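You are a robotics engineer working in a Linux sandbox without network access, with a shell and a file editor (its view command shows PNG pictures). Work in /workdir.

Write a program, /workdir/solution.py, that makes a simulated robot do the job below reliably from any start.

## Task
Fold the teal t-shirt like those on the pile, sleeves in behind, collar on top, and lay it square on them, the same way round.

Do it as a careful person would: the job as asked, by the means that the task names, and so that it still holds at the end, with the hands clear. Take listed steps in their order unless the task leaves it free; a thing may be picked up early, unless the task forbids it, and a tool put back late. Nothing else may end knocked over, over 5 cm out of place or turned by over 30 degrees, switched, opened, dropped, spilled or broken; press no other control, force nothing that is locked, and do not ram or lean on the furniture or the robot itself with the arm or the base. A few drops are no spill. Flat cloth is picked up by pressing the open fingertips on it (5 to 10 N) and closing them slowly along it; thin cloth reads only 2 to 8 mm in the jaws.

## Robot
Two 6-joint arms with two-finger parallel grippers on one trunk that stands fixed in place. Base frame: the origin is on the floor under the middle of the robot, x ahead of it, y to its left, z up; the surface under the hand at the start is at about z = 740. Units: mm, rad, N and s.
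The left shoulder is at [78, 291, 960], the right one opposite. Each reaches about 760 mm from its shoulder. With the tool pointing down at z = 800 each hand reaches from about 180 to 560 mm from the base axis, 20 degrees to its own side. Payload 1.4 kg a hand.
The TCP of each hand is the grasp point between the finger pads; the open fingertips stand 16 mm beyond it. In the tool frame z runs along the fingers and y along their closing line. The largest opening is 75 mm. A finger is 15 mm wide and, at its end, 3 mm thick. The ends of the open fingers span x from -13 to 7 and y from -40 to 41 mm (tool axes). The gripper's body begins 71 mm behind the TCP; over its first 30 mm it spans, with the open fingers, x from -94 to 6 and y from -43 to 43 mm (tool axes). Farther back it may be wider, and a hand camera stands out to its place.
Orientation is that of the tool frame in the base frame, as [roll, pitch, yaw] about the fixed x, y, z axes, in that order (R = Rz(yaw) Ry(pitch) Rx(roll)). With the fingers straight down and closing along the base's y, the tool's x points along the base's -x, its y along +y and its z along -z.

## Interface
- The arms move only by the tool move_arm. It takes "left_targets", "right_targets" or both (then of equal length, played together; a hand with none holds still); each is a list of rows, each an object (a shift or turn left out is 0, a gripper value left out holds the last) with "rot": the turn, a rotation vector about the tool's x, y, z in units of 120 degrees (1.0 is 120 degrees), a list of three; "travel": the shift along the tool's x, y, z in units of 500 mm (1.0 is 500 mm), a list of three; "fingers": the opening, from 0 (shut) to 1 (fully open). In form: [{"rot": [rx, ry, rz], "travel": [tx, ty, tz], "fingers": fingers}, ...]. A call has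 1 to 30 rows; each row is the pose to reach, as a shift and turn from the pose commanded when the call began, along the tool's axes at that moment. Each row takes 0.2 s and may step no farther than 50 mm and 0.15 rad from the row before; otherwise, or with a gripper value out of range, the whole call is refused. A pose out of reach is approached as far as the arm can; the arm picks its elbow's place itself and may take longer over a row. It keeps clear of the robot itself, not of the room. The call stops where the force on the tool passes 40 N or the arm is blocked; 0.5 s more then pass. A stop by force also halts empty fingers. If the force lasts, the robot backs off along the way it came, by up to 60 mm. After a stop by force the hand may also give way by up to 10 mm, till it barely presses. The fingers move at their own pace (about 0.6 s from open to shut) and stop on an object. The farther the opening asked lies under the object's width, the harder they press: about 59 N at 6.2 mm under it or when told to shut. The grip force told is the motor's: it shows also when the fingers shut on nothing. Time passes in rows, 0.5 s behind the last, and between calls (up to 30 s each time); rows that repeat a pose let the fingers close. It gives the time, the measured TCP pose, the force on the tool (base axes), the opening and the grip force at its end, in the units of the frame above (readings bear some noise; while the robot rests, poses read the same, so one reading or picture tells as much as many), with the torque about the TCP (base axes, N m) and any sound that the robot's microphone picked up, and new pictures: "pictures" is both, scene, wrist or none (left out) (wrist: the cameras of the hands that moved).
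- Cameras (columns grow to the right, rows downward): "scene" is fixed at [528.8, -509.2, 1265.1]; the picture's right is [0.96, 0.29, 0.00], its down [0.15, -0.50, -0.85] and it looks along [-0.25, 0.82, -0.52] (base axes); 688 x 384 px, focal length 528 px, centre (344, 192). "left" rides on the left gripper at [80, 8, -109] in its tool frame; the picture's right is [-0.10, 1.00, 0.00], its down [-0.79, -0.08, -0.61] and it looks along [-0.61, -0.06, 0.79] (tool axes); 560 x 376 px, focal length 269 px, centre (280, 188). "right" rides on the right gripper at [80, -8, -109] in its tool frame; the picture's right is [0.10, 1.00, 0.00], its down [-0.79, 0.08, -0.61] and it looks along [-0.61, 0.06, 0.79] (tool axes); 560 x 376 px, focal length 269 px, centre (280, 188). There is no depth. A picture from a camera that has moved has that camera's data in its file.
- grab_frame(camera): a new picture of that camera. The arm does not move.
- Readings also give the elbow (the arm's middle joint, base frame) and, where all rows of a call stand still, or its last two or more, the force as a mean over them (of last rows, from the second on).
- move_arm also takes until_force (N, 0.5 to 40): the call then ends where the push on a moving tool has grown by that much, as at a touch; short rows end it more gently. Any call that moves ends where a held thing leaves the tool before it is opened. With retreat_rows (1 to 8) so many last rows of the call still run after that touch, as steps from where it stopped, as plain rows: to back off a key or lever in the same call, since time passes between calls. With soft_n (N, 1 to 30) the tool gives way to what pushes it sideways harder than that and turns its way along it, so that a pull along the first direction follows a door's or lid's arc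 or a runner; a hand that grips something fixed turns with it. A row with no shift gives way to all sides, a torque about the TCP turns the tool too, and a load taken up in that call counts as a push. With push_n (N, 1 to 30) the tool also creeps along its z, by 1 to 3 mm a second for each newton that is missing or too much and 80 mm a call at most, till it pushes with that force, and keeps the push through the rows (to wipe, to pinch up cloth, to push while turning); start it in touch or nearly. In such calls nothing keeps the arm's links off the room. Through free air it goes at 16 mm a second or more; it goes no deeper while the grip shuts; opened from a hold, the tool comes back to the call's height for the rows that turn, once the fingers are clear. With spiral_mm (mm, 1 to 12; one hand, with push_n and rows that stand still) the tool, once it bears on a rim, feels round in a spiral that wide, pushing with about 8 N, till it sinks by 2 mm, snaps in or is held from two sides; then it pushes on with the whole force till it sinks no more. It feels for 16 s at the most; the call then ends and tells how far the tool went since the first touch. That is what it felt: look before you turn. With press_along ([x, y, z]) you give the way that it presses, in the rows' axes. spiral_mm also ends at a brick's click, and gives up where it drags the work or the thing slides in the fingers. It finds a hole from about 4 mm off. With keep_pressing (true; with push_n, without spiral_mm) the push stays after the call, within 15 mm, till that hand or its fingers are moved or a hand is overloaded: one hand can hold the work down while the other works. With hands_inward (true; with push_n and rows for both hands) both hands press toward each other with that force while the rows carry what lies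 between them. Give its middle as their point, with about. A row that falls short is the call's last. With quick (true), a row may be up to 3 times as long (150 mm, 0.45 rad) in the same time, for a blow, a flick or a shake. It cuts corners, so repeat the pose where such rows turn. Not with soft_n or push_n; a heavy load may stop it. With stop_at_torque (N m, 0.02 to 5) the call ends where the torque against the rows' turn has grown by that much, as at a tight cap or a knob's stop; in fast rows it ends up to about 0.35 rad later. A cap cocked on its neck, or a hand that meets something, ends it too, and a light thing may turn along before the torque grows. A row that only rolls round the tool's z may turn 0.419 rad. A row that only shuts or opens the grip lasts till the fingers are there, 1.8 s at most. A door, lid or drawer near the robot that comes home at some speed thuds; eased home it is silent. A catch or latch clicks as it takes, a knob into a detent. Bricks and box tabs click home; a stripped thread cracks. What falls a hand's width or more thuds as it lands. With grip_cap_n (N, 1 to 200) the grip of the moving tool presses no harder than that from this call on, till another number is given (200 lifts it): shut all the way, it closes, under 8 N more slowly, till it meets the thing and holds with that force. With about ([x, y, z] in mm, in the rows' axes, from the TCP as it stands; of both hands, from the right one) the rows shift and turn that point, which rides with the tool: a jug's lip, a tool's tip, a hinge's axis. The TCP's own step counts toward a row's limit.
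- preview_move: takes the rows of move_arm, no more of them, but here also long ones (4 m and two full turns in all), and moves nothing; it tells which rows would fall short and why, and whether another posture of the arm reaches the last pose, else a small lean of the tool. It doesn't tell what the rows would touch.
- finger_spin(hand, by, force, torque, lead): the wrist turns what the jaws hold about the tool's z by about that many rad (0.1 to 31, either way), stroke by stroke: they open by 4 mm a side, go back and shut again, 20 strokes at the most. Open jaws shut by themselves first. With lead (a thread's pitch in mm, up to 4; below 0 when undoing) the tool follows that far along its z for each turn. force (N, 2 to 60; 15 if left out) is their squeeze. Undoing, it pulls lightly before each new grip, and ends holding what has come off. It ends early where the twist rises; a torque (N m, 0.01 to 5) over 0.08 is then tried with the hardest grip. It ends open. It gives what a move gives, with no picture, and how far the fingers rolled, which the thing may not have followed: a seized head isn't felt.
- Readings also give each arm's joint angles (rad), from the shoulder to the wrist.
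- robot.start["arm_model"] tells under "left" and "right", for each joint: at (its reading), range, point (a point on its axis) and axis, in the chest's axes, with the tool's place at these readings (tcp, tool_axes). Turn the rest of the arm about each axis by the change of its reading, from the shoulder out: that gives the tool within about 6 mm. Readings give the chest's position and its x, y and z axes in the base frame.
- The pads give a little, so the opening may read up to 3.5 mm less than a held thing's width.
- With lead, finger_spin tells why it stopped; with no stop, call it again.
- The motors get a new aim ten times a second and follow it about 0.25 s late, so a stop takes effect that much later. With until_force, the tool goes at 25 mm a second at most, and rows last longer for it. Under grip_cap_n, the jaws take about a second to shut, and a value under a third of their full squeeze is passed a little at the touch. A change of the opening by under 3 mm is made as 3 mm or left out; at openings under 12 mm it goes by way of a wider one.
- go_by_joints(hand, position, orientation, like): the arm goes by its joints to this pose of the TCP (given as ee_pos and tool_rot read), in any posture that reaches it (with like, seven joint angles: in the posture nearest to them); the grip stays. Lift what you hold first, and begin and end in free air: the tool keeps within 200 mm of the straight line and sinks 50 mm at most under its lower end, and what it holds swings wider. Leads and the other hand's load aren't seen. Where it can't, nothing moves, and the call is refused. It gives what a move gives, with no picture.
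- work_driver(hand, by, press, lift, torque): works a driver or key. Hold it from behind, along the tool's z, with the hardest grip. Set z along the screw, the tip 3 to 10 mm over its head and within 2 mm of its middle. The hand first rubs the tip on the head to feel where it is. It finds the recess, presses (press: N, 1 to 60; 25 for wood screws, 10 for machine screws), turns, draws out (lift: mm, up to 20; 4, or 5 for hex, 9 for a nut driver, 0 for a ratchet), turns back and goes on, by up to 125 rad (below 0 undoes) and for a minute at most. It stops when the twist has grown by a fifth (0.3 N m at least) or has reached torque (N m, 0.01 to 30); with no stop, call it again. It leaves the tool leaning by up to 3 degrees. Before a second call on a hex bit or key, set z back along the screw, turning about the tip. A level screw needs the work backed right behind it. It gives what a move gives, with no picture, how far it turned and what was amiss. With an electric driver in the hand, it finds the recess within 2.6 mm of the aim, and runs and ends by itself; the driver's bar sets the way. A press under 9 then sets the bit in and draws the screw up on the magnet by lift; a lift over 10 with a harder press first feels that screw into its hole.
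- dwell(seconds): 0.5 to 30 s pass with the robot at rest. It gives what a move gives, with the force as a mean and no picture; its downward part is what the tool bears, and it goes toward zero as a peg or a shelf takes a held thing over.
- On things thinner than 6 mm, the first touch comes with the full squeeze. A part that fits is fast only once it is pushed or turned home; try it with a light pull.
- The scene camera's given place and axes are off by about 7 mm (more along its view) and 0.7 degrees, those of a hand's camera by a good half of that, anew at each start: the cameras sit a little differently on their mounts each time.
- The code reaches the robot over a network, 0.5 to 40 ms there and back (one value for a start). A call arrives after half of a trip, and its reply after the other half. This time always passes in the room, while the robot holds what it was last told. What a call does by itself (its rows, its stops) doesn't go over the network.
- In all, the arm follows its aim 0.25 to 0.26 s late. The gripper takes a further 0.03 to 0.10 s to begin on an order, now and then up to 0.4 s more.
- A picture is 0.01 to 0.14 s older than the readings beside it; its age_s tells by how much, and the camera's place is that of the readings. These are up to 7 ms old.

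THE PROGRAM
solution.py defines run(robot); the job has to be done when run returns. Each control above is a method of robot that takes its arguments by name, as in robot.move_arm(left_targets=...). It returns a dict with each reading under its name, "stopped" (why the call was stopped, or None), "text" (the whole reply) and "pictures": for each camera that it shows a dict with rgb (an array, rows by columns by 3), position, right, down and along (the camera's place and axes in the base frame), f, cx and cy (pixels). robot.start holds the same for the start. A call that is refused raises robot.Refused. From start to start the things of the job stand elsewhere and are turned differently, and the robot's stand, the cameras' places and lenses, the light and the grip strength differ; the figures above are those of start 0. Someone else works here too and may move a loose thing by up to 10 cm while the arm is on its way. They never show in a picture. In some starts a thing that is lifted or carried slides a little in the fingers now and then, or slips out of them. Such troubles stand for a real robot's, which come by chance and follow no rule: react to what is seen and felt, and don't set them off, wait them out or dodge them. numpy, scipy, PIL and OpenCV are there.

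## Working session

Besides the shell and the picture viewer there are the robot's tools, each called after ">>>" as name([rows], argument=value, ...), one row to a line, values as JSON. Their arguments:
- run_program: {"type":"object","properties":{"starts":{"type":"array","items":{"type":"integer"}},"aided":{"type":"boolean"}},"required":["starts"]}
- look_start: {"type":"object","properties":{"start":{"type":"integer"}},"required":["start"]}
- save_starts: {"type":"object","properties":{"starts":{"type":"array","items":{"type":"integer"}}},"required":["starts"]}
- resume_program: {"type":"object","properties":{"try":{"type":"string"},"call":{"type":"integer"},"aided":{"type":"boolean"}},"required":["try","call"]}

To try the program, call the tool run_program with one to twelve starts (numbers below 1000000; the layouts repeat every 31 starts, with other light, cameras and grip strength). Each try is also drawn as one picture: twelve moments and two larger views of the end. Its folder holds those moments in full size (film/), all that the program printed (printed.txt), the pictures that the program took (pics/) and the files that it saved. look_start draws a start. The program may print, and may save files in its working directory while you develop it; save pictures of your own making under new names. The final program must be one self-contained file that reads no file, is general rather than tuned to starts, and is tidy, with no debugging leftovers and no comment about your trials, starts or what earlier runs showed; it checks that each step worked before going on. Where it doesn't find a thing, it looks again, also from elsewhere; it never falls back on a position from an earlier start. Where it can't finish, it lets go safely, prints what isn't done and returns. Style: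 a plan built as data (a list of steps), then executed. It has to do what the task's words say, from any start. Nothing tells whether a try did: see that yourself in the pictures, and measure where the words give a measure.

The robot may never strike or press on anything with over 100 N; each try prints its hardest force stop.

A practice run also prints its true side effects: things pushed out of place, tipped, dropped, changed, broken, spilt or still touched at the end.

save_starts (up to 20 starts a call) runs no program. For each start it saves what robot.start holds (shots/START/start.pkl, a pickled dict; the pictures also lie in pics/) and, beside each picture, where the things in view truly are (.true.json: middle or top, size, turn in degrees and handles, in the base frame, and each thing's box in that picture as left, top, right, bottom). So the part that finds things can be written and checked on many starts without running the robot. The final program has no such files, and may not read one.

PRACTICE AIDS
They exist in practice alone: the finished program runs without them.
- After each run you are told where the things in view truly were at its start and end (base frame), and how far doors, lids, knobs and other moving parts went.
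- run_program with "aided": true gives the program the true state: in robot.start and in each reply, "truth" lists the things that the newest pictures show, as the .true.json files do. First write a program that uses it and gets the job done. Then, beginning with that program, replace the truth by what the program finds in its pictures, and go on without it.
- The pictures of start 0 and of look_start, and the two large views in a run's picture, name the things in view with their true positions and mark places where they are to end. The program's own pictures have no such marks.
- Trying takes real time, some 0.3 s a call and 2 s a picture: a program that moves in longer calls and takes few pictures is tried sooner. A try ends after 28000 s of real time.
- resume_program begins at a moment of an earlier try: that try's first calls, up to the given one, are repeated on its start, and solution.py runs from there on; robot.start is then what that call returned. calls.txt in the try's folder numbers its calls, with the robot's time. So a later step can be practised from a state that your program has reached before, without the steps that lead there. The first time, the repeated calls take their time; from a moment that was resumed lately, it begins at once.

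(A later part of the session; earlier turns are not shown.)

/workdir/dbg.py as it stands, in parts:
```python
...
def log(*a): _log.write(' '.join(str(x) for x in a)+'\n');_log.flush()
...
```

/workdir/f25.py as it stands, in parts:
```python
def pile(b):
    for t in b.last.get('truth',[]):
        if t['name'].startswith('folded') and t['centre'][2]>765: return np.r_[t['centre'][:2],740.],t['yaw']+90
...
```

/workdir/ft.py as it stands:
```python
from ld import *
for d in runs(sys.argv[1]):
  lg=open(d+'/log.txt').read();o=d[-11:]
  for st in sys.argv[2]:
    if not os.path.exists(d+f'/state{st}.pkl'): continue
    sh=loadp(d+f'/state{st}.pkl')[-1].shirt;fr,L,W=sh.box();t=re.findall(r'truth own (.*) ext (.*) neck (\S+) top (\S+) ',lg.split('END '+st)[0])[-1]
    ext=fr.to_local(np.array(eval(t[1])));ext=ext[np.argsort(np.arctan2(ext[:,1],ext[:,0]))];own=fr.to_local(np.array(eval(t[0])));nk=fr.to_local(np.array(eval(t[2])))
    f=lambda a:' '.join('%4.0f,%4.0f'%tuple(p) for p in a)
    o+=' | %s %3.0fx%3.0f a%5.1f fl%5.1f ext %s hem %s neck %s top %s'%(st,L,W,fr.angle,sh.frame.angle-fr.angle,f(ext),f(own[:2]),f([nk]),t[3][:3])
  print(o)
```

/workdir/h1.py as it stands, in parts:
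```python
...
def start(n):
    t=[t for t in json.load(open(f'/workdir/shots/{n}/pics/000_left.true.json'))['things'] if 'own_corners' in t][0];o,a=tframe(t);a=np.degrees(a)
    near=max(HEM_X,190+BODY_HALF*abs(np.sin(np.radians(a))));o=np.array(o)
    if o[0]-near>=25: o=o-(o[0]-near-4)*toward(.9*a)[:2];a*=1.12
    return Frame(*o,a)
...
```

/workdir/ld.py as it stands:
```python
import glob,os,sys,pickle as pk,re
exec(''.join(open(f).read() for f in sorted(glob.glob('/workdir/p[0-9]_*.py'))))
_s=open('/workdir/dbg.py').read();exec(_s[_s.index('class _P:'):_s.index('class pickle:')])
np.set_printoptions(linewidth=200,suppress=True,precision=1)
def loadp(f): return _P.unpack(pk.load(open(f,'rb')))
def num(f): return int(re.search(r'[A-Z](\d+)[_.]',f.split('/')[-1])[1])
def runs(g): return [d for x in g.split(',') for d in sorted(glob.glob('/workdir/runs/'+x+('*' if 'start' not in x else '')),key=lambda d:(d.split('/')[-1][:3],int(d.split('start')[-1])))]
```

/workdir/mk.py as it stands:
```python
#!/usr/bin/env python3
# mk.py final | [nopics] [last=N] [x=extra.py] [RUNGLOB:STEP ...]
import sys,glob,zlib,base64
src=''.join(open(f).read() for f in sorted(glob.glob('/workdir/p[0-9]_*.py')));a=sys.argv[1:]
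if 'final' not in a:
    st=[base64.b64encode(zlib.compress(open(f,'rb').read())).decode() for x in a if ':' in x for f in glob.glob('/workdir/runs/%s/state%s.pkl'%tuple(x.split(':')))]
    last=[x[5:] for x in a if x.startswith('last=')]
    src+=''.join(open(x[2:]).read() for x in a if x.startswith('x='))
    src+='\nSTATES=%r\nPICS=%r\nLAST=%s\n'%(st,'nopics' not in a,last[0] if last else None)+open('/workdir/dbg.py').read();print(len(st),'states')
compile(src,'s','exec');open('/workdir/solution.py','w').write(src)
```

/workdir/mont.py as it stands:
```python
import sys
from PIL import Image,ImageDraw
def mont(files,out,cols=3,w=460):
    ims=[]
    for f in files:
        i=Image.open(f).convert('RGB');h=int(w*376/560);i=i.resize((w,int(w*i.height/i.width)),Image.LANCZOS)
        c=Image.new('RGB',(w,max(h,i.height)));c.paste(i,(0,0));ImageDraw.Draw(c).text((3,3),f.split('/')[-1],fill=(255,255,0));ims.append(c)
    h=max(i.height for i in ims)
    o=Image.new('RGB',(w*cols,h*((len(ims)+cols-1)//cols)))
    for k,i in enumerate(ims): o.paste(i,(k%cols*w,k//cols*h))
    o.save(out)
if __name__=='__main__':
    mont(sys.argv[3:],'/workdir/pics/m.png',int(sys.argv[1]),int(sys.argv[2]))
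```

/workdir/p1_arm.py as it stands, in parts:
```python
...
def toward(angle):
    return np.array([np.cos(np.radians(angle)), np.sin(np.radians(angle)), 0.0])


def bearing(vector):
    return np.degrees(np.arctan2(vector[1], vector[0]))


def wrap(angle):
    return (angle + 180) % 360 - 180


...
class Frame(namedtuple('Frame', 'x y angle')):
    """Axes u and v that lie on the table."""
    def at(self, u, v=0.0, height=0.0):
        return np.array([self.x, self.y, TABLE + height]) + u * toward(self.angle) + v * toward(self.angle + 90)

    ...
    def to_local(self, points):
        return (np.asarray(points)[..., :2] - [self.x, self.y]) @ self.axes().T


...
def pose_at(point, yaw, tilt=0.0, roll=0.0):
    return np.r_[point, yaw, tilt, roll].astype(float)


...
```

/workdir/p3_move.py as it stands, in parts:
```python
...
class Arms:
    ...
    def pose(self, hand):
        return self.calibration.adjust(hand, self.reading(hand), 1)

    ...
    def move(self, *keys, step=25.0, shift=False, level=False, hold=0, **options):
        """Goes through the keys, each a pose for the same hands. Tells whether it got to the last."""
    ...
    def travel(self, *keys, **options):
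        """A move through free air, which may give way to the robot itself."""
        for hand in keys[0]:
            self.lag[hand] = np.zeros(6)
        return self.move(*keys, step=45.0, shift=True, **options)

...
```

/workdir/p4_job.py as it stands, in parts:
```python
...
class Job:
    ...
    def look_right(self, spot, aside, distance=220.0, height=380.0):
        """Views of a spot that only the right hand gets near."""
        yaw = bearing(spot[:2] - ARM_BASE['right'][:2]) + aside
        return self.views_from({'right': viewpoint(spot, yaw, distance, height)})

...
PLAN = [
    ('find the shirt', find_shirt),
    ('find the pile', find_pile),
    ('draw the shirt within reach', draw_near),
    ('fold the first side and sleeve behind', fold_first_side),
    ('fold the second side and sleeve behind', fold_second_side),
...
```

View /workdir/pics/m.png

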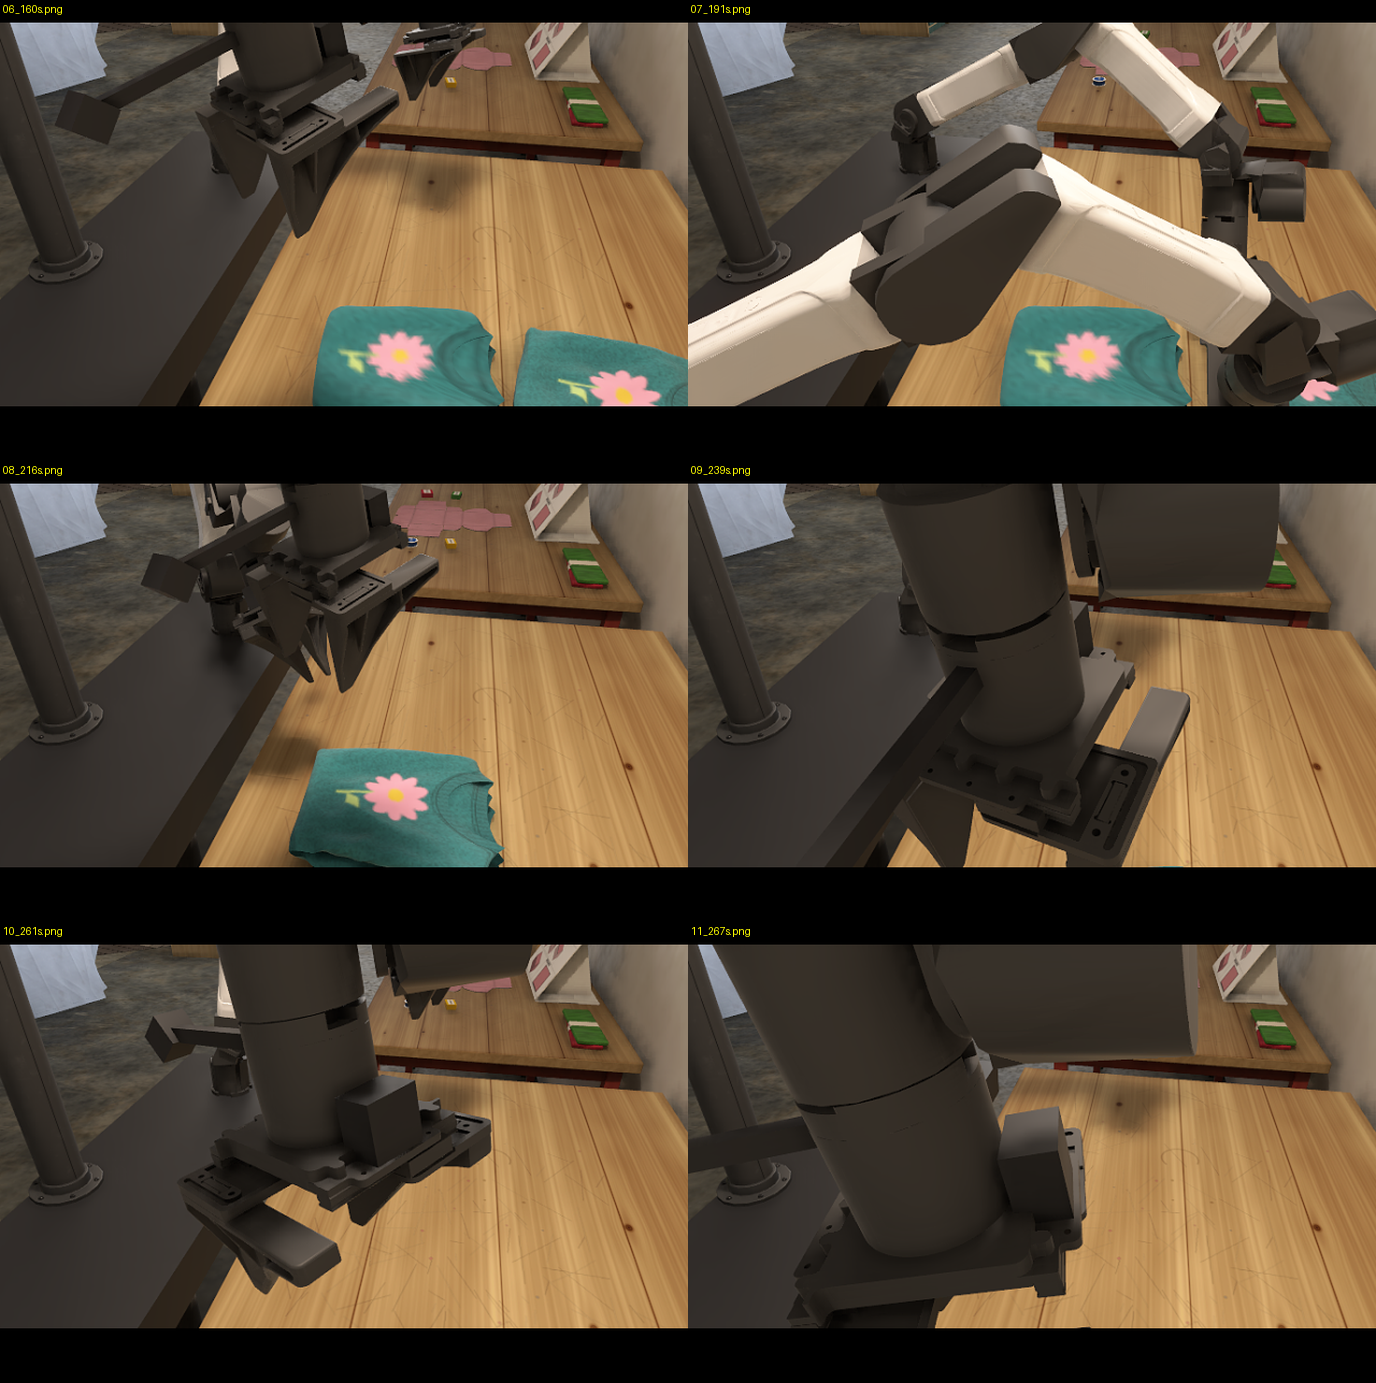

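```bash
cd /workdir; for s in 18 19 26 29 30 17; do echo == $s; awk '/STEP I/,/END I/' runs/055_start$s/log.txt | grep -v -e locate -e '\[I' -e '| l' -e END -e STEP | sed 's/truth own.*piles/piles/' | cut -c1-150 ; done
```

```text
== 18
  push [ 466.1 -308.3  -30.3] [398.   0.   0.] beta 118 u 60 ('right', -90, 0, 40) 12 [[398.   0.   0.]]
   c62 t153   | r 451,-455,847,-120,0,1 lag 1,-1,6,0,0,1 F1,0,2 g74.8
   c63 t154   | r 452,-455,786,-120,0,1 lag 2,-1,5,0,0,1 F-0,-1,3 g74.8
   c64 t156   | r 470,-403,748,-118,1,-1 lag 0,-6,2,0,1,0 F-1,-2,1 g74.8
   c65 t159   | r 483,-252,746,-104,1,0 lag 1,-7,-3,-1,1,1 F2,-1,-0 g74.8
   c66 t162   | r 462,-103,762,-89,-1,1 lag 5,-6,7,-0,1,1 F-2,-2,2 g74.8
   c67 t164   | r 455,-137,897,-90,-1,-2 lag -2,1,-8,-0,0,-1 F-4,-0,-2 g74.8
  piles 417,-1,-9 433,-19,-14
== 19
  push [ 480.5 -583.4  -11.4] [398.   0.   0.] beta 104 u 27 ('right', -90, 0, 40) 21 [[398.   0.   0.]]
   c63 t147   | r 465,-700,850,-103,18,14 lag 0,2,6,1,0,0 F0,-0,1 g74.7
   c64 t149   | r 482,-717,800,-100,41,4 lag 1,-0,8,-0,0,1 F1,-2,1 g74.7
   c65 t151   | r 489,-673,758,-99,30,3 lag 2,-14,6,-1,3,1 F5,-6,-1 g74.7
   c66 t154   | r 477,-507,741,-97,-1,-2 lag -1,-8,-4,-0,1,-0 F7,-6,-0 g74.7
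   c67 t157   | r 469,-366,753,-95,0,-0 lag 0,-8,-4,-0,1,-0 F5,-3,-1 g74.7
   c68 t159   | r 445,-220,751,-92,0,-1 lag -1,-8,-5,-0,1,-1 F2,-2,-2 g74.7
   c69 t162   | r 422,-104,757,-90,0,-0 lag -4,-8,1,-0,1,-1 F-6,-3,1 g74.7
   c70 t163   | r 423,-138,899,-90,-0,-0 lag -3,-2,-7,-0,0,-1 F-1,0,-2 g74.7
  piles 500,-10,-25 506,-13,-28
== 26
  push [ 502.5 -363.5  -19.5] [398.   0.   0.] beta 116 u 58 ('right', -90, 0, 40) 14 [[398.   0.   0.]]
   c62 t147   | r 513,-509,851,-110,0,1 lag 0,-0,8,-0,0,1 F-1,1,-0 g75.0
   c63 t149   | r 514,-511,791,-110,0,1 lag 2,-2,8,-0,0,1 F1,1,1 g75.0
   c64 t151   | r 520,-458,742,-109,0,-0 lag 1,-8,-3,-1,1,1 F6,-4,-1 g75.0
   c65 t154   | r 509,-305,753,-100,0,-0 lag 1,-9,-3,-1,1,0 F5,-2,-1 g75.0
   c66 t156   | r 476,-160,753,-93,0,0 lag 3,-8,-3,-0,1,0 F4,-0,-0 g75.0
   c67 t158   | r 455,-102,754,-90,-0,-0 lag 2,-6,-1,-0,1,0 F-3,-3,0 g75.0
   c68 t160   | r 451,-136,900,-90,-0,-1 lag -2,-0,-6,-0,1,-1 F-3,-0,-1 g75.0
  piles 403,2,-4 412,-5,-8
== 29
  push [ 483.8 -438.8  -11.1] [398.   0.   0.] beta 107 u 34 ('right', -90, 0, 40) 16 [[398.  -0.   0.]]
   c55 t139   | r 492,-575,835,-101,4,4 lag -0,3,1,-0,-0,-0 F-4,3,-0 g74.8
   c56 t140   | r 490,-577,788,-101,6,1 lag -1,-0,5,0,-0,1 F-4,2,1 g74.8
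   c57 t143   | r 495,-523,744,-101,1,-1 lag -1,-6,-4,-0,1,-0 F5,-5,-1 g74.8
   c58 t146   | r 488,-377,758,-97,1,1 lag 5,-14,1,-1,2,1 F3,-3,0 g74.8
   c59 t148   | r 462,-219,759,-93,0,1 lag 9,-12,7,-1,2,2 F1,-3,3 g74.8
   c60 t151   | r 433,-104,759,-90,-1,1 lag 11,-12,13,-1,2,2 F-2,-4,6 g74.8
   c61 t153   | r 420,-130,890,-89,-2,-3 lag -2,1,-7,0,-0,-1 F0,0,-2 g74.8
  FAILED the pile can't be seen
  piles 547,-45,-58 516,-124,-53
== 30
  push [ 380.5 -406.8  -12.6] [398.   0.   0.] beta 94 u 13 ('right', -90, 0, 40) 15 [[398.   0.   0.]]
   c62 t150   | r 365,-541,848,-103,1,1 lag 1,-1,6,-0,1,1 F0,1,1 g74.9
   c63 t152   | r 365,-542,788,-103,1,0 lag 1,-2,6,-0,1,1 F-1,-1,0 g74.9
   c64 t154   | r 375,-486,744,-102,-0,-1 lag -1,-6,-3,-1,1,0 F3,-3,-1 g74.9
   c65 t157   | r 399,-337,752,-97,0,-0 lag -1,-6,-3,-0,1,-0 F4,-1,-3 g74.9
   c66 t160   | r 411,-196,758,-93,1,1 lag 1,-10,3,-1,1,1 F-3,-2,2 g74.9
   c67 t162   | r 417,-109,758,-88,-3,1 lag 8,-15,9,-2,2,1 F-2,-4,4 g74.9
   c68 t164   | r 408,-133,894,-90,-2,-1 lag -2,2,-6,-0,-0,-1 F0,-0,-2 g74.9
  piles 430,0,-11 438,-31,-18
== 17
  push [ 328.3 -535.5  -27.2] [398.   0.   0.] beta 96 u 21 ('right', -90, 0, 40) 20 [[398.   0.   0.]]
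   c55 t132   | r 287,-667,849,-117,1,0 lag 1,-3,6,0,1,0 F2,-3,2 g75.1
   c56 t133   | r 288,-669,789,-117,1,0 lag 2,-5,6,0,1,0 F0,0,2 g75.1
   c57 t136   | r 307,-612,743,-116,-0,-0 lag -3,-5,-4,-0,1,-0 F3,-6,-3 g75.1
   c58 t138   | r 366,-475,753,-109,-0,-1 lag -2,-5,-4,-0,1,-1 F3,-5,-2 g75.1
   c59 t141   | r 402,-340,756,-102,1,1 lag 1,-10,-1,-0,2,0 F3,-3,-0 g75.1
   c60 t144   | r 418,-193,759,-95,0,0 lag 1,-12,5,-1,2,1 F-4,-3,3 g75.1
   c61 t146   | r 422,-108,759,-90,0,-0 lag 4,-16,10,-1,2,1 F-4,-6,6 g75.1
   c62 t148   | r 414,-132,893,-90,-2,-2 lag -4,0,-5,-0,-0,-1 F-0,-0,-3 g75.1
  piles 449,-1,-16 452,-67,-24
```

```bash
cd /workdir; grep -n "HALF_SLANT\|ROLL_LEFT" old_p4_049.txt | head; for r in 051 052 055; do echo; python3 ft.py "${r}*" F; done
```

```text
/051_start5 | F 240x187 a -0.0 fl -2.3 ext -114, -81   85, -98   93, 102 -113,  91 hem   24,  33   27, -18 neck  102,   7 top 778
/051_start9 | F 241x195 a -0.2 fl -0.4 ext -110, -94  100, -99   95,  89 -117,  86 hem   57,  55   31, -45 neck  105, -10 top 779
051_start13 | F 240x180 a  2.5 fl -0.2 ext -112, -86   98, -93  105,  79 -118,  77 hem   73,  44   62, -35 neck  108,  -4 top 776
051_start16 | F 240x189 a  1.5 fl -0.1 ext -112, -87  102, -94   93,  94 -116,  81 hem   38,  39   52, -49 neck  104,  -4 top 777
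051_start18 | F 241x183 a  4.5 fl -0.3 ext -118, -77   93,-100   93,  90 -107,  81 hem   58,  17   45, -46 neck  102,  -4 top 774
051_start19 | F 245x186 a -3.0 fl  1.7 ext -112, -85  103, -94   93,  93 -124,  82 hem   51,  43   57, -36 neck  106,   4 top 779
051_start22 | F 237x184 a  1.7 fl  1.1 ext -116, -85   87,-102   93,  93 -107,  84 hem   16,  41   24, -29 neck  101,   7 top 779
051_start24 | F 242x185 a  3.1 fl -0.7 ext -116, -85   96, -96   96,  91 -115,  84 hem   12,  26   12, -31 neck  104,  -7 top 777
051_start25 | F 240x184 a  0.0 fl -0.1 ext -119, -81   87, -96   93,  96 -119,  81 hem   42,  29   35, -30 neck  100,  -4 top 778
051_start26 | F 244x181 a  1.4 fl -0.0 ext -114, -83   95, -96  102,  90 -119,  83 hem   70,  55   44, -25 neck  106,   2 top 776
051_start27 | F 245x183 a -1.5 fl -0.2 ext -114, -85   98, -82   95,  94 -119,  87 hem   37,  43   52, -37 neck  102,   5 top 777
051_start28 | F 239x185 a  2.8 fl  0.6 ext -116, -80   95, -96   99,  93 -107,  85 hem   75,  24   56, -56 neck  106,   3 top 773

/052_start3 | F 241x192 a  3.1 fl  1.4 ext -116, -81   91,-101  101,  86 -110,  92 hem   63,  55   41, -39 neck  106,  -3 top 776
/052_start9 | F 242x194 a -0.7 fl -0.1 ext -112, -93   99,-100   98,  93 -116,  88 hem   57,  37   59, -49 neck  109,  -6 top 772
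052_start11 | F 240x181 a  5.7 fl  1.7 ext -113, -85   95, -93  105,  84 -107,  84 hem   60,  41   53, -44 neck  106,  -4 top 775
052_start13 | F 242x188 a  2.0 fl  0.7 ext -106, -92  100,-102  104,  80 -118,  77 hem   58,  50   55, -32 neck  111,  -2 top 772
052_start17 | F 243x186 a -0.7 fl  2.3 ext -117, -74  105, -79   99,  99 -120,  75 hem   72,  28   60, -41 neck  107,   9 top 773
052_start18 | F 241x184 a  1.2 fl  0.1 ext -113, -89   94,-104  103,  77 -115,  74 hem   67,  65   50, -31 neck  107,  -4 top 773
052_start19 | F 239x187 a -0.9 fl -0.1 ext -117, -77   97, -89   95,  90 -120,  86 hem   37,  27   41, -40 neck  103,  -0 top 778
052_start22 | F 241x188 a  1.3 fl  0.9 ext -120, -81   90,-101   97,  92 -119,  81 hem   15,  45   17, -31 neck  102,   3 top 777
052_start26 | F 242x183 a  1.1 fl -1.2 ext -118, -83  116, -57  103,  86 -119,  87 hem   65,  35   47, -37 neck  103,  -2 top 773
052_start28 | F 241x186 a  3.4 fl  0.1 ext -120, -73  101, -93  101,  97 -115,  79 hem   73,  29   53, -56 neck  108,  -4 top 774
052_start29 | F 246x185 a -0.8 fl  2.1 ext -115, -88   97, -96   98,  92 -127,  77 hem   40,  74   57, -23 neck  106,   3 top 775
052_start30 | F 238x184 a  2.3 fl -0.0 ext -119, -72  100, -89   95,  92 -111,  89 hem   57,  46   56, -45 neck  104,   2 top 776

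/055_start3 | F 240x189 a  2.1 fl  1.9 ext -116, -84   92, -90   93,  98 -115,  85 hem   49,  38   58, -41 neck  103,  11 top 774
/055_start9 | F 246x191 a -1.4 fl  0.3 ext -120, -80  102, -97   94,  96 -117,  81 hem   47,  38   56, -55 neck  109,  -0 top 778
055_start11 | F 242x187 a  4.4 fl  0.8 ext -119, -82   99, -99   96, 107 -107,  85 hem   56,   6   47, -70 neck  111,  10 top 773
055_start13 | F 240x188 a  3.7 fl  1.3 ext -113, -87   97, -97   93,  98 -109,  84 hem   69,  28   55, -69 neck  105,  13 top 775
055_start17 | F 245x178 a -3.7 fl -1.4 ext -120, -74   99, -89   95,  98 -117,  77 hem   60,  21   51, -57 neck  108,  10 top 774
055_start18 | F 242x189 a -0.8 fl -1.7 ext -116, -93   91,-108  100,  96 -116,  81 hem   69,  50   57, -44 neck  109,   0 top 772
055_start19 | F 242x195 a -2.1 fl  3.6 ext -119, -81  104, -79   80, 108 -121,  80 hem   44,  34   67, -55 neck  103,  12 top 777
055_start22 | F 243x197 a  4.4 fl  1.3 ext -118, -87   98, -89   93, 108 -106,  91 hem   35,  29   51, -61 neck  105,  20 top 772
055_start26 | F 242x183 a  1.2 fl  0.8 ext -121, -80   94, -89   90,  98 -107,  88 hem   30,  22   44, -52 neck  100,  11 top 775
055_start28 | F 238x191 a  3.1 fl  0.4 ext -117, -77   94, -99   95, 100 -104,  90 hem   74,  44   48, -47 neck  105,  -1 top 777
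055_start29 | F 244x190 a  0.7 fl  1.2 ext -119, -80   95, -99   92, 106 -106,  88 hem   65,  32   54, -50 neck  106,  11 top 774
055_start30 | F 247x194 a  0.6 fl -1.3 ext -119, -86  101, -99   98, 105 -110,  86 hem   64,  59   54, -52 neck  110,  -4 top 778
```

```bash
cd /workdir; cat tv.py | head -60; cat fs.py
```

```text
from ld import *
def ortho(v,cal,im,fr,hu,hv,z,s):
    pl,ax=v.corrected(cal);U,V=np.meshgrid(np.arange(hu,-hu,-s),np.arange(hv,-hv,-s),indexing='ij');P=fr.to_world(np.stack([U,V],-1))
    d=(np.dstack([P,0*U+z])-pl)@ax;uv=d[...,:2]/d[...,2:]*v.focal+v.centre-.5
    return cv2.remap(im,uv[...,0].astype('f4'),uv[...,1].astype('f4'),cv2.INTER_CUBIC),V
def tile(d,st,s=1.3,H=250,k=-1):
    fs=sorted(glob.glob(f'{d}/fit_{st}*.pkl'),key=num)
    if not fs: return None
    f=fs[k];views,guess,cal,others,sh=loadp(f);n=num(f);two=len(sh.lay.folded)==2
    fr=sh.box()[0] if two else Frame(*sh.frame.at(225,-85*sum(sh.lay.folded))[:2],sh.frame.angle);hv=135 if two else 200 if sh.lay.folded else 280
    small=sh.numbers[3]>100
    if small: s=s*150/H;H=150
    last={v.name:v for v in views};o={c:ortho(v,cal,cv2.imread(f'{d}/{st}{n}_{c}.jpg'),fr,H,hv,TABLE+sh.lay.print_height*.8,s) for c,v in last.items() if c!='scene' and os.path.exists(f'{d}/{st}{n}_{c}.jpg')}
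    im=o['right'][0]
    if 'left' in o:
        L,V=o['left'];w=np.clip(.5+V/30,0,1)[...,None];L=L*(np.median(im,axis=(0,1))/np.median(L,axis=(0,1)));im=w*L+(1-w)*im
    im=np.ascontiguousarray(np.clip(im*(125/np.percentile(im[...,1],60)),0,255).astype('u1'))
    for u,v in fr.to_local(sh.outline()): cv2.circle(im,(int((hv-v)/s),int((H-u)/s)),2,(0,0,255),-1)
    cv2.putText(im,d.split('/')[-1].replace('start','')+' '+st+(' %.0fx%.0f'%sh.box()[1:] if two else ''),(2,12),0,.45,(255,255,255),1);return im
if __name__=='__main__':
    T=[t for d in runs(sys.argv[1]) for st in sys.argv[2] for t in [tile(d,st,float(sys.argv[3]) if len(sys.argv)>3 else 1.5)] if t is not None];rows=[[]]
    for t in T:
        if sum(x.shape[1] for x in rows[-1])+t.shape[1]>1700: rows.append([])
        rows[-1].append(t)
    h=min(t.shape[0] for t in T);rows=[np.hstack([t[:h] for t in r]) for r in rows];W=max(r.shape[1] for r in rows)
    cv2.imwrite('/workdir/pics/m.png',np.vstack([np.pad(r,((0,0),(0,W-r.shape[1]),(0,0))) for r in rows]))
from ld import *
for d in runs(sys.argv[1]):
    try: C,D,E,F=[loadp(d+f'/state{s}.pkl')[-1] for s in 'CDEF']
    except Exception as e: print(d,'incomplete');continue
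    s=D.shirt.lay.folded[0];lg=open(d+'/log.txt').read()
    t=re.findall(r'truth own (.*) ext (.*) neck (\S+) top (\S+) ',lg.split('END E')[0])[-1];fr=E.shirt.box()[0];nk=fr.to_local(np.array(eval(t[2])));ext=fr.to_local(np.array(eval(t[1])));far=ext[ext[:,0]>0];near=ext[ext[:,0]<0];top=t[3][:3]
    t=re.findall(r'truth own (.*) ext (.*) neck (\S+) top (\S+) ',lg.split('END F')[0])[-1];fr=F.shirt.box()[0];nf=fr.to_local(np.array(eval(t[2])))
    f=lambda a:','.join('%3.0f'%x for x in a)
    gaps=' '.join('/'.join(re.findall(r' g([\d.]+)',[l for l in lg.split('STEP '+st)[1].split('\n') if re.search(r' g\d\.',l)][0])) for st in 'DEFH' if 'STEP '+st in lg)
    print(d[-11:],'LR'[s<0],'C',f(C.shirt.numbers[:3]),'D',f(D.shirt.numbers[:3]),'|',f(D.shirt.side(s)[1:]),'E',f(E.shirt.numbers[:3]),'1st',f(E.shirt.side(s)[1:]),'2nd',f(E.shirt.side(-s)[1:]),'a%4.1f'%E.shirt.box()[0].angle,'neck %3.0f %3.0f'%(nk[1],nf[1]),'w %.0f %.0f'%(np.ptp(near[:,1]),np.ptp(far[:,1])),'top',top,gaps)
```

```bash
cd /workdir; for s in 3 9 11 13 28 22 26 18; do echo == $s; awk '/STEP H/,/END K/' runs/055_start$s/log.txt | grep -e STEP -e slide -e ' lay' -e 'locate 3' -e 'locate 6' -e undist | sed 's/locate \(.\) .* m0/loc\1 m0/' | tr '\n' ';' | sed 's/  */ /g' | cut -c1-900; echo; done; awk '/STEP K/,/END K/' runs/055_start9/log.txt | cut -c1-200
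```

```text
== 3
STEP H clear; undisturbed True; slide [385.7 -5.5 2.1] [660. 0. 0.]; loc3 m0.79 box [654. -3.4 -8.8 236. 188.6];STEP I fetch;STEP J line up; loc3 m0.81 box [653.6 -5.8 -8.8 235.8 189.2]; undisturbed True; slide [653.6 -5.8 -8.8] [663.3 27.4 5.4]; loc3 m0.84 box [651.8 25.2 0.4 234.5 191.5];STEP K lay; undisturbed True; lay [250.3 -1.1 -4.9] (np.float64(234.47459229183838), np.float64(191.53474440697)); loc6 m0.89 box [389.6 0.8 3.2 235.2 191.7];

== 9
STEP H clear; undisturbed True; slide [382.8 3.1 -1.4] [660. 0. 0.]; loc3 m0.89 box [648.8 -3.2 -1.8 240.6 193.5];STEP I fetch;STEP J line up; loc3 m0.86 box [648.9 -5.5 -2.1 239.8 192.6];STEP K lay; undisturbed True; lay [281.7 -8. -3.4] (np.float64(239.81936489173822), np.float64(192.57606297834195)); loc6 m0.88 box [357.9 3.5 0.3 244.1 195.8];

== 11
STEP H clear; undisturbed True; slide [385. -9.7 4.4] [660. 0. 0.]; loc3 m0.85 box [657.3 -1.9 -3.3 240.3 187.3];STEP I fetch;STEP J line up; loc3 m0.86 box [657.6 -3.6 -3.6 240.5 187.1]; undisturbed True; slide [657.6 -3.6 -3.6] [626.6 12.4 2.1]; loc3 m0.88 box [617.1 17.4 5.5 240.8 189.9];STEP K lay; undisturbed True; loc3 m0.88 box [612.1 18.5 2.1 239.4 184. ]; undisturbed True; lay [247.7 6.6 0. ] (np.float64(239.3660489169452), np.float64(183.99387068698118)); loc6 m0.82 box [356.4 10.4 3.7 223.9 192.4];

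== 13
STEP H clear; undisturbed True; slide [389. -17.5 3.7] [660. 0. 0.]; loc3 m0.82 box [663. -0.2 -3.5 236.9 186.8];STEP I fetch;STEP J line up; loc3 m0.81 box [662.4 -3.4 -4. 236.5 187. ]; undisturbed True; slide [662.4 -3.4 -4. ] [619.7 18. 4.1]; loc3 m0.92 box [600.5 26.6 6. 236. 188.1];STEP K lay; undisturbed True; loc3 m0.93 box [600.2 25.4 5.8 234.4 185.4]; undisturbed True; lay [243.1 8.8 1.7] (np.float64(234.39369282274805), np.float64(185.36096461769705)); loc6 m0.84 box [339.6 -0.9 2.7 239.3 199.9];

== 28
STEP H clear; undisturbed True; slide [389.8 9.4 3.1] [660. 0. 0.]; loc3 m0.83 box [653.8 -3. -8.5 233.8 191.7];STEP I fetch;STEP J line up; loc3 m0.85 box [654.2 -5.5 -8.7 233.9 191.9]; undisturbed True; slide [654.2 -5.5 -8.7] [633.8 25.5 5.3]; loc3 m0.90 box [622.7 32.4 2.6 234.2 192.4];STEP K lay; undisturbed True; lay [251.6 7.9 -2.7] (np.float64(234.24826195858452), np.float64(192.42734621302867)); loc6 m0.86 box [366.4 9.6 6.3 232.2 198.8];

== 22
STEP H clear; undisturbed True; slide [388. -15.6 4.4] [660. 160. 0.]; loc3 m0.82 box [653.3 166.1 -2.3 236.6 189.5];STEP I fetch;STEP J line up; loc3 m0.63 box [656. 155.3 -2.8 242.1 191.9]; undisturbed True; slide [656. 155.3 -2.8] [668.1 -9.2 -1.8]; loc3 m0.86 box [356.3 -38.6 -13.2 234.4 208.4];STEP K lay; undisturbed False; loc3 m0.78 box [354. -37.2 -12.4 226.7 205.7]; undisturbed False; loc3 m0.78 box [357. -35.9 -13.3 226.3 204.8]; undisturbed False; loc3 m0.85 box [365.9 -34.2 -14.9 226.5 201.5]; undisturbed False; loc3 m0.85 box [366.3 -34.4 -14.9 226.6 201.5];

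== 26
STEP H clear; undisturbed True; slide [393.4 -4.2 1.2] [660. 160. 0.]; loc3 m0.77 box [659.9 150.7 -5.3 241.8 186.3];STEP I fetch;STEP J line up; loc3 m0.79 box [660.7 151.4 -3.7 241.4 180.6]; undisturbed True; slide [660.7 151.4 -3.7] [667.8 -15.8 -4.1]; loc3 m0.85 box [353.8 -31.1 -14.1 239.3 213.4];STEP K lay; undisturbed True; loc3 m0.80 box [355.4 -25.8 -11. 229. 198.4]; undisturbed False; loc3 m0.84 box [359.2 -23.4 -10.4 227.8 196.3]; undisturbed False; loc3 m0.85 box [363.1 -19.6 -10.1 228.3 194.9]; undisturbed False; loc3 m0.83 box [368.7 -17.5 -9.6 227.9 191.3];

== 18
STEP H clear; undisturbed True; slide [384.9 -6.7 -0.8] [660. 160. 0.]; loc3 m0.87 box [659.8 155.1 -1.2 241.1 189.8];STEP I fetch;STEP J line up; loc3 m0.86 box [659.1 156.7 -2. 241.4 193.1]; undisturbed True; slide [659.1 156.7 -2. ] [677.2 -49.8 -10.9]; loc3 m0.67 box [690.1 -1.1 -15.4 244.4 194.2];STEP K lay; undisturbed False; loc3 m0.77 box [684.7 -6.5 -14.2 241.3 191.5]; undisturbed False; lay [261.2 43.9 -3.3] (np.float64(241.33209217431016), np.float64(191.49841154135174)); loc6 m0.76 box [413.8 -17.1 -24.4 251. 201.2];

STEP K lay
   c67 t161   | l 536,76,841,-92,33,-0 lag -2,-2,2,-0,0,-0 F-11,3,-1 g46.5 | r 529,-79,843,88,33,0 lag -3,2,3,0,0,0 F-7,-1,-0 g46.9
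   c68 t162 [K0]  | l 541,76,791,-92,33,1 lag 3,-3,8,-0,0,1 F-1,1,2 g46.5 | r 533,-77,791,88,33,-1 lag 1,3,8,0,0,-1 F-1,0,2 g46.9
  undisturbed True
   c69 t163   | l 538,78,762,-92,33,0 lag 3,-3,8,-0,0,1 F1,-0,1 g46.5 | r 533,-80,762,88,33,-0 lag 1,4,9,0,1,-1 F-0,1,1 g46.9
   c70 t165   | l 544,74,745,-92,34,1 lag 9,-6,28,-0,1,2 F-7,2,9 g46.5 | r 539,-78,744,88,34,-1 lag 8,6,28,0,2,-2 F-7,-1,9 g46.9
   c71 t166 [K1]  | l 553,71,745,-92,35,3 lag 18,-10,29,-0,2,4 F-5,2,7 g4.0 | r 551,-76,744,88,35,-4 lag 20,8,28,0,2,-4 F-4,-2,7 g3.6
  lay [281.7  -8.   -3.4] (np.float64(239.81936489173822), np.float64(192.57606297834195))
   c72 t168 [K2]  | l 526,80,862,-92,33,13 lag -1,-5,-6,-0,1,-1 F5,-1,-1 g4.0 | r 523,-82,861,88,33,-13 lag -0,5,-4,1,1,1 F4,1,-1 g3.6
   c73 t171 [K3]  | l 338,77,882,-89,34,20 lag -0,-4,-0,-1,1,-1 F5,-3,-1 g4.0 | r 342,-85,880,91,34,-20 lag -2,5,0,0,1,1 F3,2,0 g3.6
   c74 t174 [K4]  | l 253,75,801,-97,50,17 lag 3,-5,5,0,1,1 F-3,-2,0 g4.0 | r 261,-86,799,90,34,-16 lag 1,8,5,0,2,-1 F-1,0,1 g3.6
   c75 t180   | l 254,73,803,-97,51,18 lag 4,-6,7,0,1,2 F1,0,-0 g22.8 | r 259,-91,796,89,32,-16 lag -0,2,2,0,1,-0 F-2,-1,1 g22.4
   c76 t181   | l 247,104,811,-98,49,15 lag -2,1,-3,-0,-0,-0 F-1,-3,-2 g22.8 | r 252,-111,813,90,31,-13 lag -2,-1,-3,-0,-0,0 F-2,-1,-4 g22.4
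   c77 t182   | l 248,103,901,-98,50,16 lag -1,0,-3,-0,0,-0 F1,1,-1 g22.8 | r 252,-111,904,90,32,-15 lag -2,-1,-3,0,0,0 F-1,-1,-3 g22.4
   c78 t186 [K5]  | r 242,-28,1034,10,14,2 lag -1,-0,1,0,0,-0 F-2,-2,-3 g74.9
   c79 t189 [K6]  | r 370,-123,1022,99,12,-7 lag -1,0,1,-0,-0,-0 F-4,-1,-3 g74.9
   c80 t191 [K7]  | r 293,-100,1037,55,13,-0 lag 2,2,-2,0,0,0 F0,-0,-2 g74.9
  locate 6 [ 33.9  -1.4   0.3 202.1  95.4 107.2 201.7  88.8 100.3] m0.88 box [357.9   3.5   0.3 244.1 195.8]
  truth own [[433, 55, 787], [424, -58, 788], [395, 47, 795], [398, -43, 789]] ext [[238, 81], [242, -83], [460, -94], [448, 104]] neck 465,5,783 top 815.0 | piles 365,-7,2 376,-12,0
  END K call 80 real 795
```

```bash
cd /workdir; for s in 9 11 13 28; do echo == $s; awk '/STEP I/,/END I/' runs/055_start$s/log.txt | grep -v -e locate -e '\[I' -e '| l' -e END -e STEP | sed 's/truth own.*piles/piles/' | cut -c1-150 | sed '2,3d' ; done; awk '/STEP J/,/END J/' runs/055_start22/log.txt | cut -c1-170; python3 mont.py 3 460 runs/055_start22/J[0-2]_left.jpg runs/055_start22/J[02]_right.jpg runs/055_start22/J2_scene.jpg
```

```text
== 9
  push [ 501.1 -504.2   33.6] [398.   0.   0.] beta 85 u -23 ('right', -90, 0, 40) 19 [[398.  -0.   0.]]
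   c57 t134   | r 530,-588,752,-58,20,-0 lag 6,-11,1,-1,3,0 F1,-3,0 g74.9
   c58 t137   | r 448,-444,747,-67,-2,-0 lag 1,-6,-4,-0,1,-0 F6,-2,-2 g74.9
   c59 t140   | r 409,-312,757,-77,1,1 lag 5,-9,0,-0,2,1 F6,-2,-2 g74.9
   c60 t142   | r 370,-161,749,-86,-1,-1 lag -3,-6,-3,-0,1,-1 F0,-1,-1 g74.9
   c61 t144   | r 378,-105,758,-89,-1,1 lag -1,-7,3,-0,1,0 F-3,-2,2 g74.9
   c62 t146   | r 377,-139,899,-90,-1,-0 lag -2,-1,-6,-0,1,-1 F-2,-1,-2 g74.9
  piles 365,-7,2 376,-12,0
== 11
  push [ 282.9 -470.   -17. ] [398.   0.   0.] beta 85 u -1 ('right', -90, 0, 40) 18 [[398.   0.   0.]]
   c57 t132   | r 263,-547,747,-106,0,0 lag 0,-6,-2,-0,1,0 F1,-4,-2 g75.0
   c58 t135   | r 322,-413,755,-101,1,1 lag 4,-9,0,-0,2,1 F1,-3,0 g75.0
   c59 t138   | r 357,-269,752,-96,-1,-0 lag -0,-4,-0,-0,1,1 F-3,-1,1 g75.0
   c60 t140   | r 393,-136,756,-91,0,-0 lag 1,-8,3,-0,1,0 F-4,-3,2 g75.0
   c61 t141   | r 396,-103,751,-89,-1,-0 lag -0,-7,1,-0,1,0 F-3,-2,1 g75.0
   c62 t143   | r 394,-138,894,-90,-1,-1 lag -2,-2,-6,-0,0,-1 F-2,0,-3 g75.0
  piles 364,0,2 375,-1,1
== 13
  push [ 325.9 -320.7    9.3] [398.   0.   0.] beta 73 u -36 ('right', -90, 0, 40) 12 [[398.   0.   0.]]
   c64 t146   | r 309,-401,748,-81,-0,-0 lag 1,-4,-2,0,1,-0 F0,-3,-1 g75.1
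   c65 t149   | r 327,-252,754,-86,1,0 lag -2,-5,-1,-0,1,0 F-3,-1,0 g75.1
   c66 t152   | r 364,-106,753,-89,-1,-0 lag -1,-7,-0,0,1,0 F-3,-3,1 g75.1
   c67 t154   | r 363,-140,897,-89,-1,-1 lag -1,-1,-6,0,0,-0 F-0,0,-3 g75.1
  piles 360,-5,5 370,-4,3
== 28
  push [ 457.  -630.9   21.5] [398.   0.   0.] beta 85 u -16 ('right', -90, 0, 40) 23 [[398.   0.   0.]]
   c64 t147   | r 472,-718,747,-70,25,-0 lag 3,-14,2,-1,3,1 F7,-8,-1 g74.6
   c65 t150   | r 427,-559,745,-73,-2,-1 lag -0,-7,-5,0,1,-0 F5,-6,-2 g74.6
   c66 t152   | r 403,-424,755,-79,0,0 lag 2,-7,-3,-0,1,-0 F4,-4,-1 g74.6
   c67 t155   | r 384,-277,752,-84,-0,-0 lag 0,-6,-4,0,1,-0 F2,-2,-2 g74.6
   c68 t158   | r 383,-135,759,-89,0,1 lag 2,-8,3,-0,1,1 F-1,-2,1 g74.6
   c69 t159   | r 379,-104,750,-88,-3,-1 lag -1,-8,1,-1,1,-0 F-3,-2,1 g74.6
   c70 t161   | r 377,-136,894,-90,-1,-1 lag -3,0,-6,0,0,-1 F0,1,-2 g74.6
  piles 372,-1,5 384,-1,3
STEP J line up
   c72 t170 [J0]  | l 537,337,1010,-58,27,7 lag -0,1,4,0,-0,0 F-4,-0,-2 g75.0 | r 522,7,1011,59,40,-4 lag -3,-3,3,0,-0,0 F-5,-4,-2 g75.0
  locate 3 [331.8 186.7  -1.9 212.2  68.6  81.4 195.6 106.6 127.1] m0.63 box [656.  155.3  -2.8 242.1 191.9]
   c73 t173   | r 402,-331,979,20,15,0 lag 2,-1,0,-0,0,0 F0,1,-0 g75.0
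   c74 t175   | l 631,160,844,-3,30,-0 lag -1,1,6,-0,-0,-0 F-12,3,-0 g75.0
   c75 t176 [J1]  | l 640,157,790,-3,30,-0 lag -1,1,6,-0,0,-0 F-3,1,1 g75.0
  undisturbed True
   c76 t178   | l 642,156,763,-3,30,0 lag 1,1,7,0,0,-0 F-4,2,1 g75.0
   c77 t179   | l 648,154,752,-3,31,-0 lag 8,-2,24,0,2,-0 F-7,2,6 g75.0
  slide [656.  155.3  -2.8] [668.1  -9.2  -1.8]
   c78 t183   | l 664,-15,773,-9,52,1 lag 14,10,39,-1,1,1 F-5,6,10 g75.0
   c79 t184   | l 664,-15,773,-9,52,1 lag 14,10,39,-1,1,1 F-6,7,11 g75.0
   c80 t185   | l 627,-20,782,-8,54,-1 lag 16,-2,16,-0,3,-1 F6,-3,1 g75.0
   c81 t186   | l 610,-14,821,-8,50,1 lag -1,5,-15,-0,-1,1 F-4,4,-2 g75.0
   c82 t188 [J2]  | l 545,175,1011,-59,31,6 lag 1,2,3,0,0,0 F2,-1,3 g75.0 | r 542,-156,1013,58,32,-6 lag -0,-5,7,-1,0,-1 F2,-1,2 g75.0
  locate 3 [ 44.1  66.3 -18.5 205.1  84.9 122.9 220.1 107.4 101.6] m0.86 box [356.3 -38.6 -13.2 234.4 208.4]
  truth own [[715, 87, 741], [722, -5, 747], [717, 74, 755], [711, 3, 755]] ext [[574, 153], [548, -22], [765, -44], [772, 151]] neck 776,64,742 top 773.0 | piles 351,-43
  END J call 82 real 728
```

View /workdir/pics/m.png

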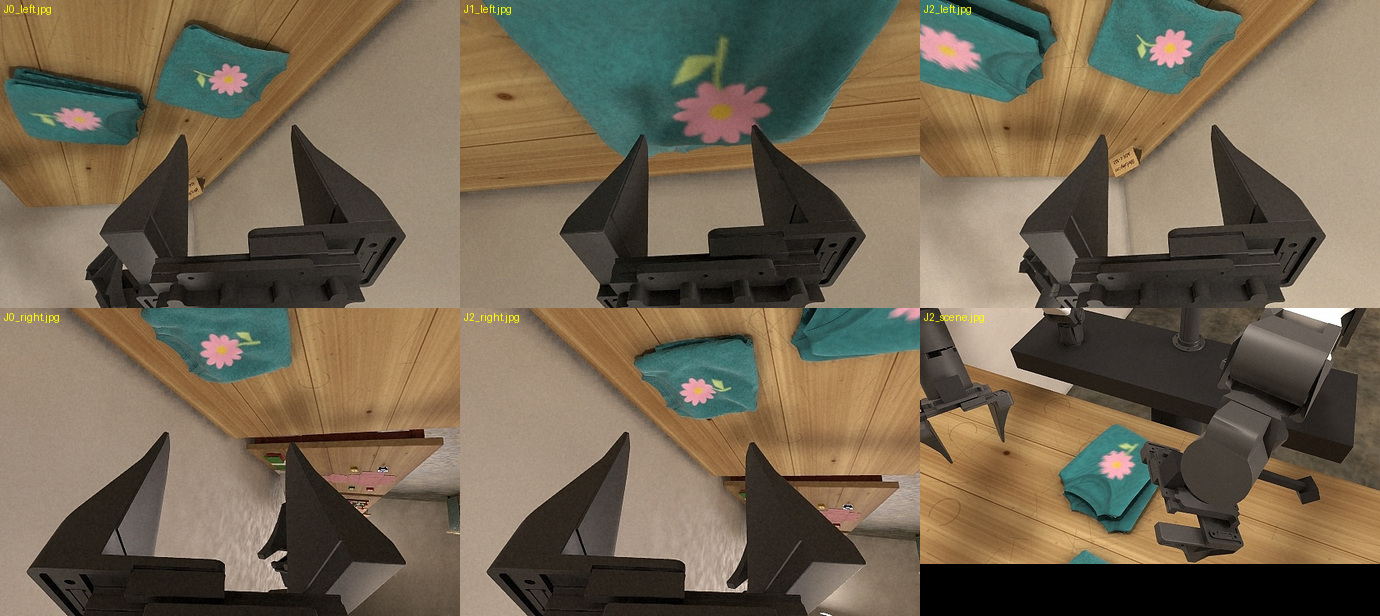

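```bash
cd /workdir
cat > x4.py <<'E'

WATCHING=0
def arc(start, end, share):
    chord, swing = end.at(0) - start.at(0), end.angle - start.angle
    length = np.linalg.norm(chord) * share * np.sinc(share * swing / 360) / np.sinc(swing / 360)
    return Frame(*(start.at(0) + length * toward(bearing(chord) + (share - 1) * swing / 2))[:2], start.angle + share * swing)
def truth_piles(job,ref,tag):
    job.look_right(ref.at(0), 10, 240, 400)
    log('  PILES',tag,*[np.r_[ref.to_local(np.array(_T[k]['centre'])),_T[k]['yaw']+90-ref.angle] for k in('top','low') if k in _T])
    t=_T['top'];return Frame(*t['centre'][:2],t['yaw']+90)
def experiment(job):
    arms=job.arms;ref=job.pile.box()[0];box=truth_piles(job,ref,'start')
    def stroke(box,du,dv,da,phi,front,tilt,depth=3):
        end=Frame(*box.at(du,dv)[:2],box.angle+da)
        chord=end.at(0)-box.at(0);beta=wrap(bearing(chord)-box.angle-da/2-phi);d,lim=(112,35) if phi==180 else (95,60)
        t=np.clip(-d*np.tan(np.radians(beta))-110**2*np.radians(da)/np.linalg.norm(chord)/np.cos(np.radians(beta)),-lim,lim)
        def hand(b,off=0,up=0):
            s=b._replace(angle=b.angle+phi)
            return {'right':pose_at(s.at(-d-9-off,t,10*np.sin(np.radians(abs(tilt)))-depth+up),wrap(s.angle+180*(not front)),tilt)}
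        arms.travel(hand(box,20,120),fingers=1)
        arms.move(hand(box,22,40),hand(box,22,0),step=14.,level=True,hold=1)
        for part in((0,.25,.5),(.75,1)):
            arms.move(*[hand(arc(box,end,s)) for s in part],step=14.,level=True)
        p=arms.pose('right');s=Frame(*p[:2],p[3]+180*(not front));got=Frame(*s.at(d+9,-t)[:2],wrap(s.angle-phi))
        arms.move(hand(end,25,10),hand(end,25,120),step=30.,shift=True)
        return truth_piles(job,got,'du %d dv %d da %d phi %d front %d tilt %d t %.0f hand-goal %s'%(du,dv,da,phi,front,tilt,t,np.r_[end.to_local(got.at(0)),got.angle-end.angle]))
    box=stroke(box,55,-130,0,-90,1,35)
    box=stroke(box,-60,130,0,90,0,0)
    box=stroke(box,-45,-130,0,-90,1,42)
    box=stroke(box,45,130,0,90,0,0)
    box=stroke(box,55,-130,-15,-90,0,-10)
    box=stroke(box,0,130,15,90,0,0)
    box=stroke(box,-90,0,15,180,0,0)
PLAN[2:]=[('experiment',experiment)]
E
./mk.py x=x4.py nopics
```

```text
0 states
```

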